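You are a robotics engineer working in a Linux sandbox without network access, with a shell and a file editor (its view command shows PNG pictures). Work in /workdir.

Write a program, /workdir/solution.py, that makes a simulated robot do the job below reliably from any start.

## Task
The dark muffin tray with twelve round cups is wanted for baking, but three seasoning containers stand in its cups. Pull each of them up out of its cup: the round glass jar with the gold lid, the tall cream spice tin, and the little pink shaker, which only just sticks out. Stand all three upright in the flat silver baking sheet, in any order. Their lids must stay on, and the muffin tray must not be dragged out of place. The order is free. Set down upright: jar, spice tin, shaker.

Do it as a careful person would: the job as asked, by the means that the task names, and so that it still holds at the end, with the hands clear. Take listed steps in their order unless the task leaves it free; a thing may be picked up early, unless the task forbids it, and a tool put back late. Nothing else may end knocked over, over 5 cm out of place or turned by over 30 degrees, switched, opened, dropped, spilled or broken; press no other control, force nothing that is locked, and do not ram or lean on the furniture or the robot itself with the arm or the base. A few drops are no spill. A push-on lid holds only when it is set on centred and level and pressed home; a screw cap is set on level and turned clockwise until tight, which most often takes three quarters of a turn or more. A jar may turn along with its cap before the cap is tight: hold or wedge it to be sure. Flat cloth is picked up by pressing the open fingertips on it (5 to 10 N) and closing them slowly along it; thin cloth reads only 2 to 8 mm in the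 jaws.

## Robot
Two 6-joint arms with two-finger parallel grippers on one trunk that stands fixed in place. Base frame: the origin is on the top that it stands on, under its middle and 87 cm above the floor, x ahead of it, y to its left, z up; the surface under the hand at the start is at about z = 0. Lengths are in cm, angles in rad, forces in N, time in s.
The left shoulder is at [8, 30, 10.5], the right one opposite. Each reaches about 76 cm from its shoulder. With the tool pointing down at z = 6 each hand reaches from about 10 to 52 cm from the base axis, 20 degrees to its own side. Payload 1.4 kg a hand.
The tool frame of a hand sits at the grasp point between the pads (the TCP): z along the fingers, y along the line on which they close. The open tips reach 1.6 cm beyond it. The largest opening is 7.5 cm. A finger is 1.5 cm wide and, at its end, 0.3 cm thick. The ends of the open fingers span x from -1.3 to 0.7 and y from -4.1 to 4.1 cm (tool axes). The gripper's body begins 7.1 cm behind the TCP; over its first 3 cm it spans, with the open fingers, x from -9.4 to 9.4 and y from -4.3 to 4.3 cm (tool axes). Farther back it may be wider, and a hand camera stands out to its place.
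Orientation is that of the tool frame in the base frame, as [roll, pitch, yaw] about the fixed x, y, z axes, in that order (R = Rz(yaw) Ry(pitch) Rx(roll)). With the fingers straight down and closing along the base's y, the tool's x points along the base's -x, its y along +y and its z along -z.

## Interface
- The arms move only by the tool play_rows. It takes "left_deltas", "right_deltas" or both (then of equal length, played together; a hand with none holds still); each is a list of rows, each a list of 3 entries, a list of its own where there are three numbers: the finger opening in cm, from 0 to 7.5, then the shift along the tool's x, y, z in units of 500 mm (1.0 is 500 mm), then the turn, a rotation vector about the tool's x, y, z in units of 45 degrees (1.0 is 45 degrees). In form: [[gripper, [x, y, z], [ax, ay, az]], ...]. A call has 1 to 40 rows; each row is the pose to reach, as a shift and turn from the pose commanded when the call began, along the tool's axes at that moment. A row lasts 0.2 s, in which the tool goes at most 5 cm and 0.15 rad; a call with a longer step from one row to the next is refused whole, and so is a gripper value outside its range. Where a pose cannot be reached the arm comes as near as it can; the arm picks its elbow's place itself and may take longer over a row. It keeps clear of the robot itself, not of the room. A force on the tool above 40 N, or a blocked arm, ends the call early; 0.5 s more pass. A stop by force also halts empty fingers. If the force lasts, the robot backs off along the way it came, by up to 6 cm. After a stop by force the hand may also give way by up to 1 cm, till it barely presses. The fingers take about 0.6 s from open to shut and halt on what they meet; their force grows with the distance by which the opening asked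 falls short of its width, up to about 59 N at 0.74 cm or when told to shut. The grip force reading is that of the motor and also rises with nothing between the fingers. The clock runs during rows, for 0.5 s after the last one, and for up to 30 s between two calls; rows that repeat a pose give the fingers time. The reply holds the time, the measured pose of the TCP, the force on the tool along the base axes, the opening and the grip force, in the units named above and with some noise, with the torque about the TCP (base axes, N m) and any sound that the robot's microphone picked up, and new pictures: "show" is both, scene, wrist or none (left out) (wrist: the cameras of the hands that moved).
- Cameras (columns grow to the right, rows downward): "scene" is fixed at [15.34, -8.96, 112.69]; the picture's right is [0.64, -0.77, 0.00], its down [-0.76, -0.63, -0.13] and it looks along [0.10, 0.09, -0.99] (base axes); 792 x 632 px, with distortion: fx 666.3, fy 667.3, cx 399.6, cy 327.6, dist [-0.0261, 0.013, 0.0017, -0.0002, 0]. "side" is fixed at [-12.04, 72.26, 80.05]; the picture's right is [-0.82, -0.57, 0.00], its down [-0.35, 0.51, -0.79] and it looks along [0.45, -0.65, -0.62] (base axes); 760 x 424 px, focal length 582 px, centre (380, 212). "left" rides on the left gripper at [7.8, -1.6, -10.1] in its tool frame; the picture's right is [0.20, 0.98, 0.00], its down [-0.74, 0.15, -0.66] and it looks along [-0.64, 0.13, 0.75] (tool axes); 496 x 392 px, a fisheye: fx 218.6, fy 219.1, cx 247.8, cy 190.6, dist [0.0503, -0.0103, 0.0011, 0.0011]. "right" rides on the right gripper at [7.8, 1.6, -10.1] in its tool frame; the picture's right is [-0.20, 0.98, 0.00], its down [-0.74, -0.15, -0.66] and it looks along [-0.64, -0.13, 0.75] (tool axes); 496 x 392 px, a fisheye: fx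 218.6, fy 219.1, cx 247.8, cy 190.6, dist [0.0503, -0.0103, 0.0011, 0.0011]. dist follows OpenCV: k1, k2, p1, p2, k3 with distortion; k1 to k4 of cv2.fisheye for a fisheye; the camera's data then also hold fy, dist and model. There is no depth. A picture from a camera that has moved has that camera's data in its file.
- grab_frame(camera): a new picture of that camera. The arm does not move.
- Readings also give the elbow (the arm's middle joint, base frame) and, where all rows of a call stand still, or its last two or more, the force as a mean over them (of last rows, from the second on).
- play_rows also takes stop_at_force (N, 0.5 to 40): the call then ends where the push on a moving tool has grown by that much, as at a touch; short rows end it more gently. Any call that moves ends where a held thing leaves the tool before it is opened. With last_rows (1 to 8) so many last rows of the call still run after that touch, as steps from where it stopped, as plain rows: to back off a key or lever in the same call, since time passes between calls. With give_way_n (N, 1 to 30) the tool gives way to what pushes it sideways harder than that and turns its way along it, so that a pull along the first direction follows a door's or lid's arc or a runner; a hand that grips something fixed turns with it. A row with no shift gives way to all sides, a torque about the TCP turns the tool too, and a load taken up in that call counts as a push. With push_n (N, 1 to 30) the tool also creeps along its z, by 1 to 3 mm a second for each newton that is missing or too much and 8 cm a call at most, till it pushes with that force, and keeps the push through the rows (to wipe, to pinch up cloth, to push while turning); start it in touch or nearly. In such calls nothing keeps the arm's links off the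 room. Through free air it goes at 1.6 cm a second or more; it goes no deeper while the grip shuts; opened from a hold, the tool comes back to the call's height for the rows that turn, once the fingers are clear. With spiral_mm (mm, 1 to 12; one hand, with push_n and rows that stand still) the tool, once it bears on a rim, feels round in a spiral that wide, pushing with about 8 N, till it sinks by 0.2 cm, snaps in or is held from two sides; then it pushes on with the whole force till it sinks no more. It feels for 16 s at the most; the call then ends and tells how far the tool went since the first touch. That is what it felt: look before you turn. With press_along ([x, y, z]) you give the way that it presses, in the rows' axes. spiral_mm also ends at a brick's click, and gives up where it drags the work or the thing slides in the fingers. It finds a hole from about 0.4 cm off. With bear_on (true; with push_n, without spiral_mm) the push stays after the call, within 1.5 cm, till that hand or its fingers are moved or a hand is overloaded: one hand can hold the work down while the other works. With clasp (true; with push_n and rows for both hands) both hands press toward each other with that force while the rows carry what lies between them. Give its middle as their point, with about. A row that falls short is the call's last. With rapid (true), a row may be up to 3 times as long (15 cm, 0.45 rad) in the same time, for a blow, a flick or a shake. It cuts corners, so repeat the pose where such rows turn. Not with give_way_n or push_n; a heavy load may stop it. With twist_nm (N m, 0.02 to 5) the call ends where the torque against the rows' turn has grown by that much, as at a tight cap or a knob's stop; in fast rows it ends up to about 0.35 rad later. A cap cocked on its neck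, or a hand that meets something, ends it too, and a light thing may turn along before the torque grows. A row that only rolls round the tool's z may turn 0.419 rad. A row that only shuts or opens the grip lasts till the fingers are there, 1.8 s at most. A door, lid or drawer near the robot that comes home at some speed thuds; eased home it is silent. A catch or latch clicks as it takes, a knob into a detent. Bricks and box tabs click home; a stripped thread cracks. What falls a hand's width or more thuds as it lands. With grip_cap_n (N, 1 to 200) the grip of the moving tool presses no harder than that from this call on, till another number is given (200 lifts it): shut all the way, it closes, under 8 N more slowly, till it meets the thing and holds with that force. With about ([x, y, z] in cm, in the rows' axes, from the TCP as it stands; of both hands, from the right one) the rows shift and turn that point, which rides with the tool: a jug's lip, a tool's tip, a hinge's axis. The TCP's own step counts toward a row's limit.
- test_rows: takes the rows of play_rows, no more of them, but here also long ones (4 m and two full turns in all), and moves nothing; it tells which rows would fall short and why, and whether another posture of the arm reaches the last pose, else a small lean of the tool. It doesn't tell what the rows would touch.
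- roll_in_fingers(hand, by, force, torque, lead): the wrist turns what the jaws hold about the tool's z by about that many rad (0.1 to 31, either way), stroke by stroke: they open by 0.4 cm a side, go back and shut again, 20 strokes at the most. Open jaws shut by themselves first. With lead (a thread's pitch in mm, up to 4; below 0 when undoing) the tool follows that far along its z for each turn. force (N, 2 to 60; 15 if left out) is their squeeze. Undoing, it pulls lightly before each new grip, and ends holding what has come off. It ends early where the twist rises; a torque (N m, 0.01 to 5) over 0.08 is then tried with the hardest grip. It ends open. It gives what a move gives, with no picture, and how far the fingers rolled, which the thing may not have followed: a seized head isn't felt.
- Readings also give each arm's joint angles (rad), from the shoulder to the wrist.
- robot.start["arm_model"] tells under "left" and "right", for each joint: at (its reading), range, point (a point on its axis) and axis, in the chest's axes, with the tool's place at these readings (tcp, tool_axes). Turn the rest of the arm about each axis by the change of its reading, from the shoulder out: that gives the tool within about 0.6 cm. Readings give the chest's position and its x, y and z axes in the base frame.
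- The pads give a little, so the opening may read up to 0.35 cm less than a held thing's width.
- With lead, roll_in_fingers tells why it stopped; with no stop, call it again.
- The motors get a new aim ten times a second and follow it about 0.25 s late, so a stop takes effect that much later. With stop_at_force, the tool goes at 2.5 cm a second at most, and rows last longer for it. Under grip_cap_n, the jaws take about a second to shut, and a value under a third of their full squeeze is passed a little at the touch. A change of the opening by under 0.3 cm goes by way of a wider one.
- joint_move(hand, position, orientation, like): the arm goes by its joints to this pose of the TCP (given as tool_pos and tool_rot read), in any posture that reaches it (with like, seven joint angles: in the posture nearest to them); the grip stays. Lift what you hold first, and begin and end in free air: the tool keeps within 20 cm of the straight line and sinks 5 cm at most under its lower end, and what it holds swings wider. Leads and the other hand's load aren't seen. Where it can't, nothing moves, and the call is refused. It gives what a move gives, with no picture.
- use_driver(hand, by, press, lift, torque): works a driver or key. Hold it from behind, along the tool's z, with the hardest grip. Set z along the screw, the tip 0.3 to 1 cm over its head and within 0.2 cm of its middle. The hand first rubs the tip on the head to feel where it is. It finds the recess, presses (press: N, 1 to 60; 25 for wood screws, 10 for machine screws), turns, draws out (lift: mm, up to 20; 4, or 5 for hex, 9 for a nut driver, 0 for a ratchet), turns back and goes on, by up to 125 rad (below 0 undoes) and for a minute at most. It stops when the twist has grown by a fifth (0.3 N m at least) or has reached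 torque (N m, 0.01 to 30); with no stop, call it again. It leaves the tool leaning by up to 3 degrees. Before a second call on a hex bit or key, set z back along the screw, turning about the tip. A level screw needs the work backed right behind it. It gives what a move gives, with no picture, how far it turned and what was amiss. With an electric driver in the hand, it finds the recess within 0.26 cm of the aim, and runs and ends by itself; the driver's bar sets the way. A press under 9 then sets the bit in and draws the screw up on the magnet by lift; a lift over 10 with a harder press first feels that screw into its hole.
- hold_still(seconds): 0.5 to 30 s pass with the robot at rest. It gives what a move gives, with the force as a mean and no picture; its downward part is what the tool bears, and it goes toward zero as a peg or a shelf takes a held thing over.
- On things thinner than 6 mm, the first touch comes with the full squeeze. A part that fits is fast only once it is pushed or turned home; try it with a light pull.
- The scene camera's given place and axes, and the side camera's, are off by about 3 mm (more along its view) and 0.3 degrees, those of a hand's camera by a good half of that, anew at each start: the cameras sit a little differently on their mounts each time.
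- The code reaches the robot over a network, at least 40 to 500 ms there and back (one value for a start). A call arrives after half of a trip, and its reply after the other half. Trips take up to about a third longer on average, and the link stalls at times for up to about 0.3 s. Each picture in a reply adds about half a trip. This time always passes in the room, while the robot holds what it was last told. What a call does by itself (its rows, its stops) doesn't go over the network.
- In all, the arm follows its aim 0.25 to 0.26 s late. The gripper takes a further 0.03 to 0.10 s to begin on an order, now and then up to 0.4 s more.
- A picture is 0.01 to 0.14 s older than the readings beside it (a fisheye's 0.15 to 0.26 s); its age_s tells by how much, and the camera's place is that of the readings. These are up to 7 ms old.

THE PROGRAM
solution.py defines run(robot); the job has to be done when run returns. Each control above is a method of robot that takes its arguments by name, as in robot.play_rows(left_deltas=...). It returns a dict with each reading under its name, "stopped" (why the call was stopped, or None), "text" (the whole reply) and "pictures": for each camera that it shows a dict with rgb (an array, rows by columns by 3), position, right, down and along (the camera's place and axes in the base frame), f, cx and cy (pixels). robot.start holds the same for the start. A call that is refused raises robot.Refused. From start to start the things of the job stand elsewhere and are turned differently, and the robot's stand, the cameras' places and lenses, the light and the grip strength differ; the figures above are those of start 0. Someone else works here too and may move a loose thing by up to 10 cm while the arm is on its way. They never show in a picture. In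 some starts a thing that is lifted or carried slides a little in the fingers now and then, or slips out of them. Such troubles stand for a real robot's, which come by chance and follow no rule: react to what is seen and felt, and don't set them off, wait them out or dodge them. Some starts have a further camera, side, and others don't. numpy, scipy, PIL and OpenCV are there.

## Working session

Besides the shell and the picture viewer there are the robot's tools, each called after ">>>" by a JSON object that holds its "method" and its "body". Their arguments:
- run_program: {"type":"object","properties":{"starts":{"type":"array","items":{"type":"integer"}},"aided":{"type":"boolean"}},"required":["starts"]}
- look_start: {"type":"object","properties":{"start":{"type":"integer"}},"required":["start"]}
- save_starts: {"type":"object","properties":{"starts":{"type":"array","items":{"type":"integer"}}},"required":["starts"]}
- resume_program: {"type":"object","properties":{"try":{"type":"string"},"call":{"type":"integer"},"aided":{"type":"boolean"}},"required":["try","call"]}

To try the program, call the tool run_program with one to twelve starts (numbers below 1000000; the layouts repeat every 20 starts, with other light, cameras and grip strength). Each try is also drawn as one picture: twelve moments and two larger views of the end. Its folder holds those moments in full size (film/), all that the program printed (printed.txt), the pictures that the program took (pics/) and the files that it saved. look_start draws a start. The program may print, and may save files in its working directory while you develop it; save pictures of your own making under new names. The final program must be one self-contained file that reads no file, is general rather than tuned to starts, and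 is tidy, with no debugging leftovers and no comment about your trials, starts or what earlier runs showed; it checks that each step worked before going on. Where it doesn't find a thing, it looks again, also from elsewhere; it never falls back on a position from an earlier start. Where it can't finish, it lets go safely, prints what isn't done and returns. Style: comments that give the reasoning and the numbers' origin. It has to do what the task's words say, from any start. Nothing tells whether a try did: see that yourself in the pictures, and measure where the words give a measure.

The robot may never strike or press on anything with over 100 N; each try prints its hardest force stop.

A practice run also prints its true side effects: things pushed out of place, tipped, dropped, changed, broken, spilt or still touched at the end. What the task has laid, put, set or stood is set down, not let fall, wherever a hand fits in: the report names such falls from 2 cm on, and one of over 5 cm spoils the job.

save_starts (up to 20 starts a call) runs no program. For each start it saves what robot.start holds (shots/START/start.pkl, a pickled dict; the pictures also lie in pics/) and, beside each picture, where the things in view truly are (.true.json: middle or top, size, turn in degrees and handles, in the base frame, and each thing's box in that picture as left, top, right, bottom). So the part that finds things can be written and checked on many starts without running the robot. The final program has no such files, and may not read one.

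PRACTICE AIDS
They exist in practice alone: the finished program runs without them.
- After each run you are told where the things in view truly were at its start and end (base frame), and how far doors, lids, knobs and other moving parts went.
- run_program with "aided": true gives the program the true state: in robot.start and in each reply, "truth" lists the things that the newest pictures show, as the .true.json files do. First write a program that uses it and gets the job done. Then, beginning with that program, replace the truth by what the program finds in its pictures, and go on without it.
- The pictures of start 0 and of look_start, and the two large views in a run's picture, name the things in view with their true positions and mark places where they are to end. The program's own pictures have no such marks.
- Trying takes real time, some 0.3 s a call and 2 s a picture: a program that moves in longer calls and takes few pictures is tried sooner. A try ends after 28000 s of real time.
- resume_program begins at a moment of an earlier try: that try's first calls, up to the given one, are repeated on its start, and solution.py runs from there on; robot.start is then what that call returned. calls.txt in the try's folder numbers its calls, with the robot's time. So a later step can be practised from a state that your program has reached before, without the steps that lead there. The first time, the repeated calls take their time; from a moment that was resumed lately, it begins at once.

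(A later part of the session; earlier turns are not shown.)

```bash
cd /workdir && cat src/p4_act.py
```

```text
# ------------------------------------------------------------------ moving a hand

GRIP = 60.0          # glass, tin and hard plastic bear the full squeeze; a cap makes the jaws close slowly
BRISK, STEADY, GENTLE = 3.5, 2.5, 1.0      # cm a row: empty in the open, carrying, and close to things


class Trouble(Exception):
    """A step did not turn out as planned."""


@contextmanager
def going_on():
    """Report a trouble, and go on after the block."""
    try:
        yield
    except Trouble as trouble:
        print(f"Trouble: {trouble}.")


class Hand:
    def __init__(self, robot, side):
        self.robot, self.side, self.reply = robot, side, robot.start
        self.arm = Linkage(side, robot.start)
        self.order = FULL_OPENING      # what the jaws are told
        self.has_looked = False

    @property
    def read(self):
        return tool_reading(self.reply, self.side)

    @property
    def pose(self):
        return self.arm.as_true(self.read)

    @property
    def opening(self):
        return self.reply[f"{self.side}_opening"]

    @property
    def holds(self):
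        return self.order == 0 and self.opening > 1.5

    def play(self, goals, **options):
        """A row for each goal, given as it should read. The rows count from where the tool was last
        told to be, so taking them from where it is makes up for the sag of the soft joints."""
        steps = self.read.inverse() @ goals
        turns = Rotation.from_matrix(steps.axes).as_rotvec() / (45 * DEG)
        rows = [[float(self.order), (shift / 50).tolist(), turn.tolist()] for shift, turn in zip(steps.at, turns)]
        try:
            self.reply = self.robot.play_rows(**{f"{self.side}_deltas": rows}, **options)
        except self.robot.Refused as refusal:
            raise Trouble(f"a move was refused: {refusal}")
        dev_step(self, goals[-1])  # DEV
        if self.reply["stopped"]:
            raise Trouble(f"the {self.side} hand was stopped: {self.reply['stopped']}")

    def follow(self, way, pace):
        """Go to a pose, or along many, easing in and out."""
        now = self.pose
        at = np.concatenate([[now.at], way.at.reshape(-1, 3)])
        axes = Rotation.from_matrix(np.concatenate([[now.axes], way.axes.reshape(-1, 3, 3)]))
        # A row may go 5 cm or turn 0.15 rad, so a radian counts as 35 cm.
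        lengths = np.maximum(np.linalg.norm(np.diff(at, axis=0), axis=1), 35 * (axes[:-1].inv() * axes[1:]).magnitude())
        run = np.concatenate([[0], np.cumsum(lengths + 1e-6)])
        share = np.linspace(0, 1, int(1.4 * run[-1] / pace) + 3)[1:]
        marks = np.minimum(share - 0.4 * np.sin(2 * np.pi * share) / (2 * np.pi), 1) * run[-1]
        goals = self.arm.as_read(Pose(np.stack([np.interp(marks, run, at[:, k]) for k in range(3)], -1),
                                      Slerp(run, axes)(marks).as_matrix()))
        for first in range(0, len(marks), 40):
            self.play(goals[first:first + 40])
        if np.linalg.norm(self.pose.at - at[-1]) > 3:
            raise Trouble(f"the {self.side} hand fell short of its goal")

    def shift(self, by):
        """A small step, with a row of rest after it."""
        self.play(self.read[None][[0, 0, 0]].shifted(np.outer((0.5, 1, 1), by)))

    def set_jaws(self, opening):
        self.order = opening
        self.play(self.read[None][[0] * 6], grip_cap_n=GRIP)

    def picture(self, mask_fingers=True):
        picture = Picture(self.robot.grab_frame(camera=self.side)["pictures"][self.side])
        cover_own_hand(picture, self.read, self.opening if mask_fingers else None)
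        picture.pose = self.pose @ self.read.inverse() @ picture.pose
        return picture

    def look(self, world):
        """A picture whose place is put right by the tray or the sheet in it. The arm learns from that too."""
        picture, before = self.picture(), self.pose
        terms = self.arm.error_terms(self.read)
        spread = np.sqrt(np.diag(terms @ self.arm.doubt @ terms.T)) + (0.2, 0.2, 0.2, 0.01, 0.01, 0.01)
        # The tray's sharp cups tell far more than the sheet's rolled rim.
        for pose, outline, trust in ((world.tray, TRAY_OUTLINE, 1.0), (world.sheet, SHEET_OUTLINE, 0.02)):
            pieces = in_view(picture, placed(pose, outline), world)
            match = align([(picture, pieces)], Pose(before.at, np.eye(3)), spread)
            dev('look', len(pieces), '%.2f' % match.support, np.round(match.motion.inverse().place(before.at[None])[0] - before.at, 2), np.round(turn_between(np.eye(3), match.motion.axes) / DEG, 1))  # DEV
            if len(pieces) > 80 and match.support > 0.58:
                true = match.motion.inverse() @ before
                self.arm.learn(self.read, np.append(true.at - before.at, turn_between(before.axes, true.axes)),
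                               trust * match.information)
                picture.pose, self.has_looked = self.pose @ before.inverse() @ picture.pose, True
                return picture
        raise Trouble(f"the {self.side} hand does not see the tray where it was")


def out_from(arm, bearing, distance, z, lean):
    """Tool poses at a bearing and a distance from the arm's base, leaning outward."""
    bearing, distance, z = np.broadcast_arrays(bearing, distance, z)
    return leaning(np.stack([arm.base[0] + distance * np.cos(bearing), arm.base[1] + distance * np.sin(bearing), z], -1), bearing, lean)


# ------------------------------------------------------------------ the job

def is_done(kind, world):
    """Whether a thing stands upright, wholly on the sheet's floor."""
    pose = world.things[kind]
    return tilt_of(pose) < 8 * DEG and outside(world.sheet.local(pose.place(skin(kind)[:8])), SHEET_FLOOR_HALF).max() < 0.3


class Job:
    def __init__(self, robot):
        self.robot = robot
        self.hands = {side: Hand(robot, side) for side in ("left", "right")}
        self.world = None
        self.unseen = set(KINDS)

    # -------------------------------------------------------------- looking

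    def fixed_picture(self, camera="scene"):
        picture = Picture(self.robot.grab_frame(camera=camera)["pictures"][camera])
        for hand in self.hands.values():
            cover_arm(picture, hand.arm, hand.pose)
        return picture

    def follow_flats(self, pictures):
        """Find the tray and the sheet anew, and move what stands on them along. Tells how far they went."""
        old = self.world
        tray = find_flat(pictures, TRAY_OUTLINE, old and old.tray)
        sheet = find_flat(pictures, SHEET_OUTLINE, old and old.sheet, tray)
        if not (tray and sheet):
            raise Trouble(f"the {'baking sheet' if tray else 'muffin tray'} is not to be seen")
        self.world, farthest = World(tray, sheet, dict(old.things) if old else {}), 0.0
        for before, now, half in ((old.tray, tray, TRAY_HALF), (old.sheet, sheet, SHEET_HALF)) if old else ():
            corners = np.array([(*half, 0), (-half[0], -half[1], 0)])
            farthest = max(farthest, np.linalg.norm(now.place(corners) - before.place(corners), axis=1).max())
            for kind, pose in old.things.items():
                if outside(before.local(pose.at), half) < 0:
                    self.world.things[kind] = now @ before.inverse() @ pose
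        return farthest

    def survey(self):
        scene = self.fixed_picture()
        self.follow_flats([scene])
        for kind in KINDS:
            pose = find_thing([scene], kind, self.world)
            self.unseen = self.unseen - {kind} if pose else self.unseen | {kind}
            if pose:
                self.world.things[kind] = pose
        dev_world(self)  # DEV

    def overlook(self, hand, place):
        """Bring the hand to where its camera looks down on a place from a safe height."""
        arm = hand.arm
        distance, lean = (grid.ravel() for grid in np.meshgrid(np.arange(20, 47, 2), np.arange(15, 46, 5) * DEG))
        poses = out_from(arm, np.clip(arm.bearing(place), -80 * DEG, 80 * DEG), distance, 22.0, lean)
        reserve, yaw, gap = gaps(arm, poses, FULL_OPENING, self.world)
        cost = strain(reserve - 2, yaw, gap - 2) + 0.1 * np.abs(arm.distance(place) - 15 - distance) + 5 * lean
        self.travel(hand, poses[cost.argmin()])

    # -------------------------------------------------------------- moving

    def travel(self, hand, goal):
        way = route(hand.arm, hand.pose, goal, FULL_OPENING, self.world)[1]
        if way is None:
            raise Trouble(f"the {hand.side} hand has no free way")
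        hand.follow(way, BRISK)

    def park(self, hand):
        """Swing an arm out to its side, high over the containers and out of the scene camera's way."""
        arm = hand.arm
        goal = out_from(arm, arm.sign * 80 * DEG, 28.0, 24.0, 40 * DEG)
        way = route(arm, hand.pose, goal, FULL_OPENING, self.world)[1] if self.world else None
        if way is None:
            raised = out_from(arm, arm.bearing(hand.pose.at), min(arm.distance(hand.pose.at), 45), 24.0, 40 * DEG)
            way = arc(arm, raised, goal, np.linspace(0, 1, 20), [0])[0]
        hand.follow(way, BRISK)

    def take(self, hand, move):
        """Close in on a thing, looking twice on the way, and grip it."""
        kind, things = move.kind, self.world.things
        hand.order = move.opening
        dev_tag('pre')  # DEV
        self.travel(hand, (things[kind] @ move.grip).backed(LOOK_BACK))
        scene = self.fixed_picture()
        if self.follow_flats([scene]) > 1.0:
            raise Trouble("the tray or the sheet has been moved")
        for back in (5.5, 1.0):
            picture = hand.look(self.world)
            pose, support, _ = refine([scene, picture], kind, self.world.things[kind], self.world, (0.3, 0.3, 0.1, 0.03, 0.03, 0.06))
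            dev('thing', '%.2f' % support, '%d' % explained(picture, kind, pose[None], 0.8)[0], dev_error(self, kind, pose))  # DEV
            if support < 0.4:
                raise Trouble(f"the {kind.name} is not where it was")
            self.world.things[kind] = pose
            dev_tag('mid' if back > 2 else 'in')  # DEV
            hand.follow((pose @ move.grip).backed(back), 1.5 if back > 2 else GENTLE)
        hand.follow(pose @ move.grip, GENTLE / 2)
        dev_tag('grip')  # DEV
        hand.set_jaws(0)
        # The pads give, so the opening reads up to 0.35 cm less than the width.
        if not move.width - 0.8 < hand.opening < move.width + 0.7:
            raise Trouble(f"the jaws closed to {hand.opening:.1f} cm on the {kind.name}")

    def check_hold(self, hand, move):
        """Bring the move's grip up to date, for the thing may have slid or swung in the fingers."""
        if not hand.holds:
            raise Trouble(f"the {move.kind.name} has slipped out")
        tool = hand.pose
        pose = pose_in_hand(hand.picture(mask_fingers=False), move.kind, tool, tool @ move.grip.inverse(), self.world)
        self.world.things[move.kind], move.grip = pose, pose.inverse() @ tool
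        dev('held', np.round(move.grip.at, 1), 'tilt %d' % (tilt_of(pose) / DEG), dev_error(self, move.kind, pose))  # DEV

    def lift(self, hand, move):
        """Raise the held thing straight up till it is clear of the tray."""
        for _ in range(3):
            hand.follow(hand.pose.shifted(UP * lift_needed(self.world, hand.pose.place(move.load))), GENTLE)
            self.check_hold(hand, move)
            # Held by its lid alone, a container would drop out from under it.
            if move.grip.backed(-FINGER_TIPS).at[2] > move.kind.height - move.kind.lid - 0.9:
                raise Trouble(f"the {move.kind.name} has slid too far down")
            if lift_needed(self.world, hand.pose.place(move.load)) < 1.0:
                return

    def choose_spot(self, hand, move):
        """Give the move a spot that suits the grip and the sheet as they now are."""
        others, pose = self.world.without(move.kind), hand.pose @ move.grip.inverse()
        # Where the arm can't hold it quite upright, a little lean will do: it rocks back onto its foot.
        for lean in (0, -9 * DEG, 9 * DEG):
            askew = Pose(np.zeros(3), turned(move.grip.axes[:, 1] * lean))
            found = with_best_route(releases(replace(move, cost=0), pose.at, others, askew), pose, others)
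            if found:
                move.spot = found.spot
                return
        raise Trouble(f"there is no way to stand the {move.kind.name} on the sheet")

    def way_to_spot(self, hand, move):
        others = self.world.without(move.kind)
        if np.isfinite(station_cost(hand.arm, move.kind, move.spot, move.grip, move.opening, others)):
            return carry_route(move, hand.pose, others)[1]
        return None

    def carry(self, hand, move):
        """Take the held thing to just over its spot, and see that the sheet is still there."""
        for _ in range(4):
            way = self.way_to_spot(hand, move)
            if way is None:
                self.choose_spot(hand, move)
                way = carry_route(move, hand.pose, self.world.without(move.kind))[1]
            hand.follow(way, STEADY)
            self.check_hold(hand, move)
            if self.follow_flats([self.fixed_picture()]) > 1.0:
                self.choose_spot(hand, move)
            elif np.linalg.norm(turn_between(hand.pose.axes, (move.spot @ move.grip).axes)) < 8 * DEG:
                return
        raise Trouble(f"the {move.kind.name} does not come to rest over its spot")

    def lower(self, hand, move):
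        """Lower the held thing onto its spot, at the last in small steps till it bears on what is below."""
        # The hand keeps its attitude, which is known to be in reach.
        hand.follow(hand.pose.shifted(middle_of(move.kind, move.spot).at + UP * 1.4
                                      - middle_of(move.kind, hand.pose @ move.grip.inverse()).at), GENTLE)
        # Friction swamps the force reading, but the soft arm stalls at a few newtons: that shows the touch.
        step, heights = 0.4, [hand.pose.at[2]]
        while len(heights) < 3 or heights[-3] - heights[-1] > 0.9 * step:
            if len(heights) > 10 or not hand.holds:
                raise Trouble(f"the {move.kind.name} does not touch down")
            hand.shift(-UP * step)
            heights.append(hand.pose.at[2])

    def stand(self, hand, move):
        """Carry the held thing to the sheet and bring it down so that it will stay when it is let go."""
        kind = move.kind
        # It would topple once its middle passes over its foot's edge; two thirds of that lean are safe.
        safe = 2 / 3 * np.arctan2(sum(kind.half) - move.width / 2, kind.height / 2)
        dev_tag('lift')  # DEV
        self.lift(hand, move)
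        for _ in range(3):
            dev_tag('carry')  # DEV
            self.carry(hand, move)
            dev_tag('down')  # DEV
            self.lower(hand, move)
            self.check_hold(hand, move)
            pose = self.world.things[kind]
            if tilt_of(pose) < safe and pose.place(skin(kind))[:, 2].min() < SHEET_FLOOR + 1.2:
                self.world.things[kind] = standing(*pose.at[:2], SHEET_FLOOR, pose.yaw)
                return
            hand.follow(hand.pose.shifted(UP * 2), GENTLE)
        raise Trouble(f"the {kind.name} keeps coming down askew")

    def put_back(self, hand, move, origin):
        """Set a held thing down where it came from or, if there is no way there, right below."""
        dev_tag('undo')  # DEV
        move.spot, pose = origin, hand.pose @ move.grip.inverse()
        if np.linalg.norm((pose.at - origin.at)[:2]) > 3:
            way = self.way_to_spot(hand, move)
            if way is None:
                move.spot = at_rest(move.kind, middle_of(move.kind, pose).at[None], pose.axes[None], self.world)[0]
            else:
                hand.follow(way, STEADY)
        self.world.things[move.kind] = move.spot
        self.lower(hand, move)

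    def withdraw(self, hand, move):
        """Open the jaws and back away along the fingers."""
        dev_tag('back')  # DEV
        hand.set_jaws(move.opening)
        hand.follow(hand.pose.backed(LOOK_BACK), 1.5)

    def transfer(self, move):
        """One attempt at one thing. Whatever comes of it, the hand ends empty and parked."""
        hand, origin = self.hands[move.arm.side], self.world.things[move.kind]
        dev('==', move.kind.name, hand.side, 'lean %d' % (np.arccos(-(origin @ move.grip).axes[2, 2]) / DEG), 'w', move.width)  # DEV
        with going_on():
            self.take(hand, move)
            origin = self.world.things[move.kind]
            self.stand(hand, move)
            hand.order = move.opening
        if hand.holds:
            with going_on():
                self.put_back(hand, move, origin)
        if hand.order == 0 or from_thing(move.kind, self.world.things[move.kind], hand.pose.at) < 4:
            with going_on():
                self.withdraw(hand, move)
        dev_tag('park')  # DEV
        self.park(hand)

    def left_to_do(self):
        return [kind for kind in KINDS if kind in self.unseen or not is_done(kind, self.world)]

    def work(self):
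        dev_tag('park')  # DEV
        for hand in self.hands.values():
            self.park(hand)
        for _ in range(10):
            dev_tag('survey')  # DEV
            self.survey()
            out = None
            while True:
                moves = plan([hand.arm for hand in self.hands.values()], [k for k in self.left_to_do() if k not in self.unseen], self.world)
                if not moves:
                    return
                hand = self.hands[moves[0].arm.side]
                if out and out is not hand:
                    self.park(out)
                if hand.has_looked:
                    break
                dev_tag('over')  # DEV
                self.overlook(hand, self.world.tray.at)
                hand.look(self.world)
                out = hand
            self.transfer(moves[0])


def run(robot):
    robot = dev_begin(robot)  # DEV
    job = Job(robot)
    try:
        job.work()
    except Trouble as trouble:
        print(f"Giving up: {trouble}.")
    except Exception:  # DEV
        dev_crash()  # DEV
    for kind in job.left_to_do():
        print(f"Not done: the {kind.name} does not stand on the baking sheet.")
    dev_end(job)  # DEV
```

```bash
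cd /workdir && cat src/dev.py tw.py lib.py rs.py t_plan.py t_v.py; ls; ls runs
```

```text
import pickle as _pickle, traceback as _tb, builtins as _b, time as _time
class Recorder:
    def __init__(s, robot):
        s._r=robot; s.start=robot.start; s.Refused=robot.Refused; s.log=[('start',{},s.pack(robot.start),'start')]; s.truth={}; s.tag=''; s.note(robot.start)
    def note(s,r):
        for t in r.get('truth',[]) or []: s.truth[t['name']]=t
    def pack(s,r):
        r=dict(r); r['pictures']={k:{**p,'rgb':cv2.imencode('.png',np.asarray(p['rgb']))[1]} for k,p in r.get('pictures',{}).items()}
        return r
    def __getattr__(s,name):
        f=getattr(s._r,name)
        def call(**kw):
            r=f(**kw); s.note(r); s.log.append((name,kw,s.pack(r),s.tag)); return r
        return call
_R=None
def dev_begin(robot):
    global _R; np.set_printoptions(suppress=True,linewidth=200); _R=Recorder(robot); return _R
def dev(*a):
    with open('detail.txt','a') as f: _b.print('%3d %-6s'%(len(_R.log)-1,_R.tag),*a,file=f)
def print(*a):
    dev('!!',*a); _b.print(*a)
def dev_tag(t): _R.tag=t
def dev_crash(): print(_tb.format_exc())
def dev_step(h,goal):
    r=h.reply; s=h.side
    dev(s[0],'t%.0f'%r['clock'],np.round(h.pose.at,1),'err',np.round(h.read.at-goal.at,2),'%.1f'%(np.linalg.norm(turn_between(goal.axes,h.read.axes))/DEG),'F',r[s+'_contact_force'],'op',r[s+'_opening'],'g',r[s+'_gripper_force'],r['stopped'] or '',r.get('sound','') or '')
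def dev_error(job,k,p):
    if NAMES[k.name] not in _R.truth: return ''
    tw=true_world(_R.truth); t=tw.things[k]; off=job.world.tray.at-tw.tray.at
    return 'TRUE d%s ang %d (tilt %d)'%(np.round(middle_of(k,p).at-middle_of(k,t).at-off,1),np.arccos(np.clip(p.axes[:,2]@t.axes[:,2],-1,1))/DEG,tilt_of(t)/DEG)
def dev_world(job):
    w=job.world; dev('tray',np.round(w.tray.at[:2],1),'sheet',np.round(w.sheet.at[:2],1),'%d'%(w.sheet.yaw/DEG))
    for k,p in w.things.items(): dev('  ',k.name,'UNSEEN' if k in job.unseen else '',np.round(p.at,1),'tilt %d'%(tilt_of(p)/DEG),dev_error(job,k,p))
def dev_end(job):
    _pickle.dump(_R.log,open('log.pkl','wb'))
# truth -> World helper (dev)
NAMES={'jar':'clove jar','spice tin':'flowered spice tin','shaker':'salt shaker'}
LIDS={'jar':'clove jar lid','spice tin':'spice tin lid','shaker':'salt shaker lid'}
def true_thing(T,k):
    t=T[NAMES[k.name]]; l=T.get(LIDS[k.name],t); c=np.array(t['centre']); d=np.array(l['centre'])-c
    tilt=t['tilt']*DEG; h=d[:2]/(np.linalg.norm(d[:2])+1e-9) if abs(np.linalg.norm(d)-k.height/2+(0.55 if k.is_round else 0))<.3 else np.zeros(2)
    z=np.r_[h*np.sin(tilt),np.cos(tilt)]; z/=np.linalg.norm(z)
    ax=np.cross(UP,z); R=turned(ax/(np.linalg.norm(ax)+1e-9)*np.arccos(z[2]))@about_z(t['yaw']*DEG)
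    return Pose(c-z*t['size'][2]/2,R)
def true_world(T, old=None):
    if isinstance(T,list): T={t['name']:t for t in T}
    f=lambda t: standing(t['centre'][0],t['centre'][1],0,t['yaw']*DEG)
    return World(f(T['muffin tin']), f(T['baking tray']), {k:true_thing(T,k) for k in KINDS if NAMES[k.name] in T})
import time,sys,glob,os
from cam import *
for _f in sorted(glob.glob('/workdir/src/p*.py')): exec(compile(open(_f).read(),_f,'exec'))
exec(open('/workdir/tw.py').read())
def tool_of(r,h): return Pose(np.array(r[h+'_tool_pos']),Rotation.from_euler('xyz',r[h+'_tool_rot']).as_matrix())
def draw(pic,sets,k=2,crop=None,gamma=0.75,cov=True):
    im=np.clip(255*(pic.rgb[:,:,::-1]/255.)**gamma,0,255).astype(np.uint8)
    im=cv2.resize(im,None,fx=k,fy=k,interpolation=cv2.INTER_CUBIC)
    if cov:
        cs,_=cv2.findContours(cv2.resize(pic.covered,None,fx=k,fy=k,interpolation=cv2.INTER_NEAREST),cv2.RETR_LIST,cv2.CHAIN_APPROX_SIMPLE); cv2.drawContours(im,cs,-1,(255,128,0),1)
    for P,col in sets:
        if P.ndim==3: P=P[:,0]
        for u,v in pic.project(P):
            if abs(u)<3000 and abs(v)<3000: cv2.circle(im,(int(round(((u+.5)*k-.5)*8)),int(round(((v+.5)*k-.5)*8))),8,col,-1,cv2.LINE_AA,3)
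    return im
def mosaic(ims,n,fn,w=None):
    if w: ims=[cv2.resize(i,(w,int(w*ims[0].shape[0]/ims[0].shape[1])),interpolation=cv2.INTER_AREA) for i in ims]
    while len(ims)%n: ims.append(np.zeros_like(ims[0]))
    cv2.imwrite(fn,np.vstack([np.hstack(ims[i:i+n]) for i in range(0,len(ims),n)]))
def loadlog(d):
    L=pickle.load(open(d+'/log.pkl','rb')); out=[]; T={}; last=None
    for name,kw,r,tag in L:
        for t in r.get('truth',[]) or []: T[t['name']]=t
        if 'left_tool_pos' in r: last=r
        out.append(dict(name=name,kw=kw,r=r,tag=tag,T=dict(T),state=last))
    return out
def getpic(e,c):
    p=dict(e['r']['pictures'][c]); p['rgb']=cv2.imdecode(p['rgb'],1); return Picture(p)
import sys,glob,re
for d in sorted(glob.glob('runs/%s_*'%sys.argv[1]),key=lambda d:int(d.split('start')[1])):
    o=''
    for l in open(d+'/detail.txt'):
        if '==' in l: w=l.split('==')[1].replace('spice ','').split(); o+=' | %s %s%s'%(w[0][:3],w[1][0],w[3])
        elif ' held ' in l:
            m=re.search(r'held \[(.*?)\] tilt (\d+)(?:.*\(tilt (\d+))?',l); o+=' %s:%s/%s'%(m[1].split()[2],m[2],m[3] or '')
        elif '!!' in l: o+=' !!'+l.split('!!')[1].strip()[:70]
        elif 'UNSEEN' in l: o+=' UNSEEN'
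    print(d[9:],o)
from lib import *
for i in range(20):
    s=load(i); w=true_world(truth(i)); arms=[Linkage(h,s) for h in ('left','right')]
    t=time.time(); P=plan(arms,KINDS,w); t=time.time()-t
    o=[]
    for m in P:
        k=m.kind; g=w.things[k]@m.grip; z=g.axes[:,2]; a=lifted(k,w.things[k],w)@m.grip
        c,r=carry_route(m,a,w.without(k))
        o.append('%s %s c%.0f/%.0f ln%.0f w%.1f %s h%.0f'%(k.name[:3],m.arm.side[0],m.cost,c,np.arccos(-z[2])/DEG,m.width,np.round(w.sheet.local(m.spot.at)[:2]).astype(int),(r@m.grip.inverse()).at[:,2].max()))
        w=w.with_thing(k,m.spot)
    print(i,'%.0fs'%t,' | '.join(o))
from lib import *
# usage: t_v.py run:call,call ... wrist crops + lid truth
ims=[]
for a in sys.argv[1:]:
    d,cs=a.split(':'); L=loadlog('runs/'+d)
    for c in map(int,cs.split(',')):
        e=L[c]; cam=e['kw']['camera']; im=draw(getpic(e,cam),[],2,cov=False,gamma=.65)[100:680,270:730]
        cv2.putText(im,'%s %d %s'%(d[9:],c,e['tag']),(5,20),0,.7,(0,255,255),2); ims.append(im)
mosaic(ims,4,'v/a.png')
build.sh
cam.py
err.pkl
kin.py
lib.py
pics
rs.py
runs
shots
solution.py
src
start0
summ.py
t_39.py
t_col.py
t_err.py
t_err2.py
t_err3.py
t_ih.py
t_lid.py
t_lid2.py
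t_plan.py
t_pre.py
t_sc.py
t_sh.py
t_sh2.py
t_slide.py
t_v.py
t_w.py
tw.py
v
003_start0
004_start1
004_start10
004_start11
004_start13
004_start2
004_start3
004_start4
004_start5
004_start6
004_start7
004_start8
004_start9
005_start14
005_start4
006_start4
006_start5
007_start15
007_start16
007_start17
007_start18
007_start19
007_start2
007_start4
007_start5
008_start0
009_start19
009_start2
009_start22
009_start24
009_start25
009_start39
009_start4
009_start5
010_start19
010_start2
010_start22
010_start39
010_start4
010_start44
011_start19
011_start2
011_start24
011_start39
011_start4
011_start44
011_start64
```

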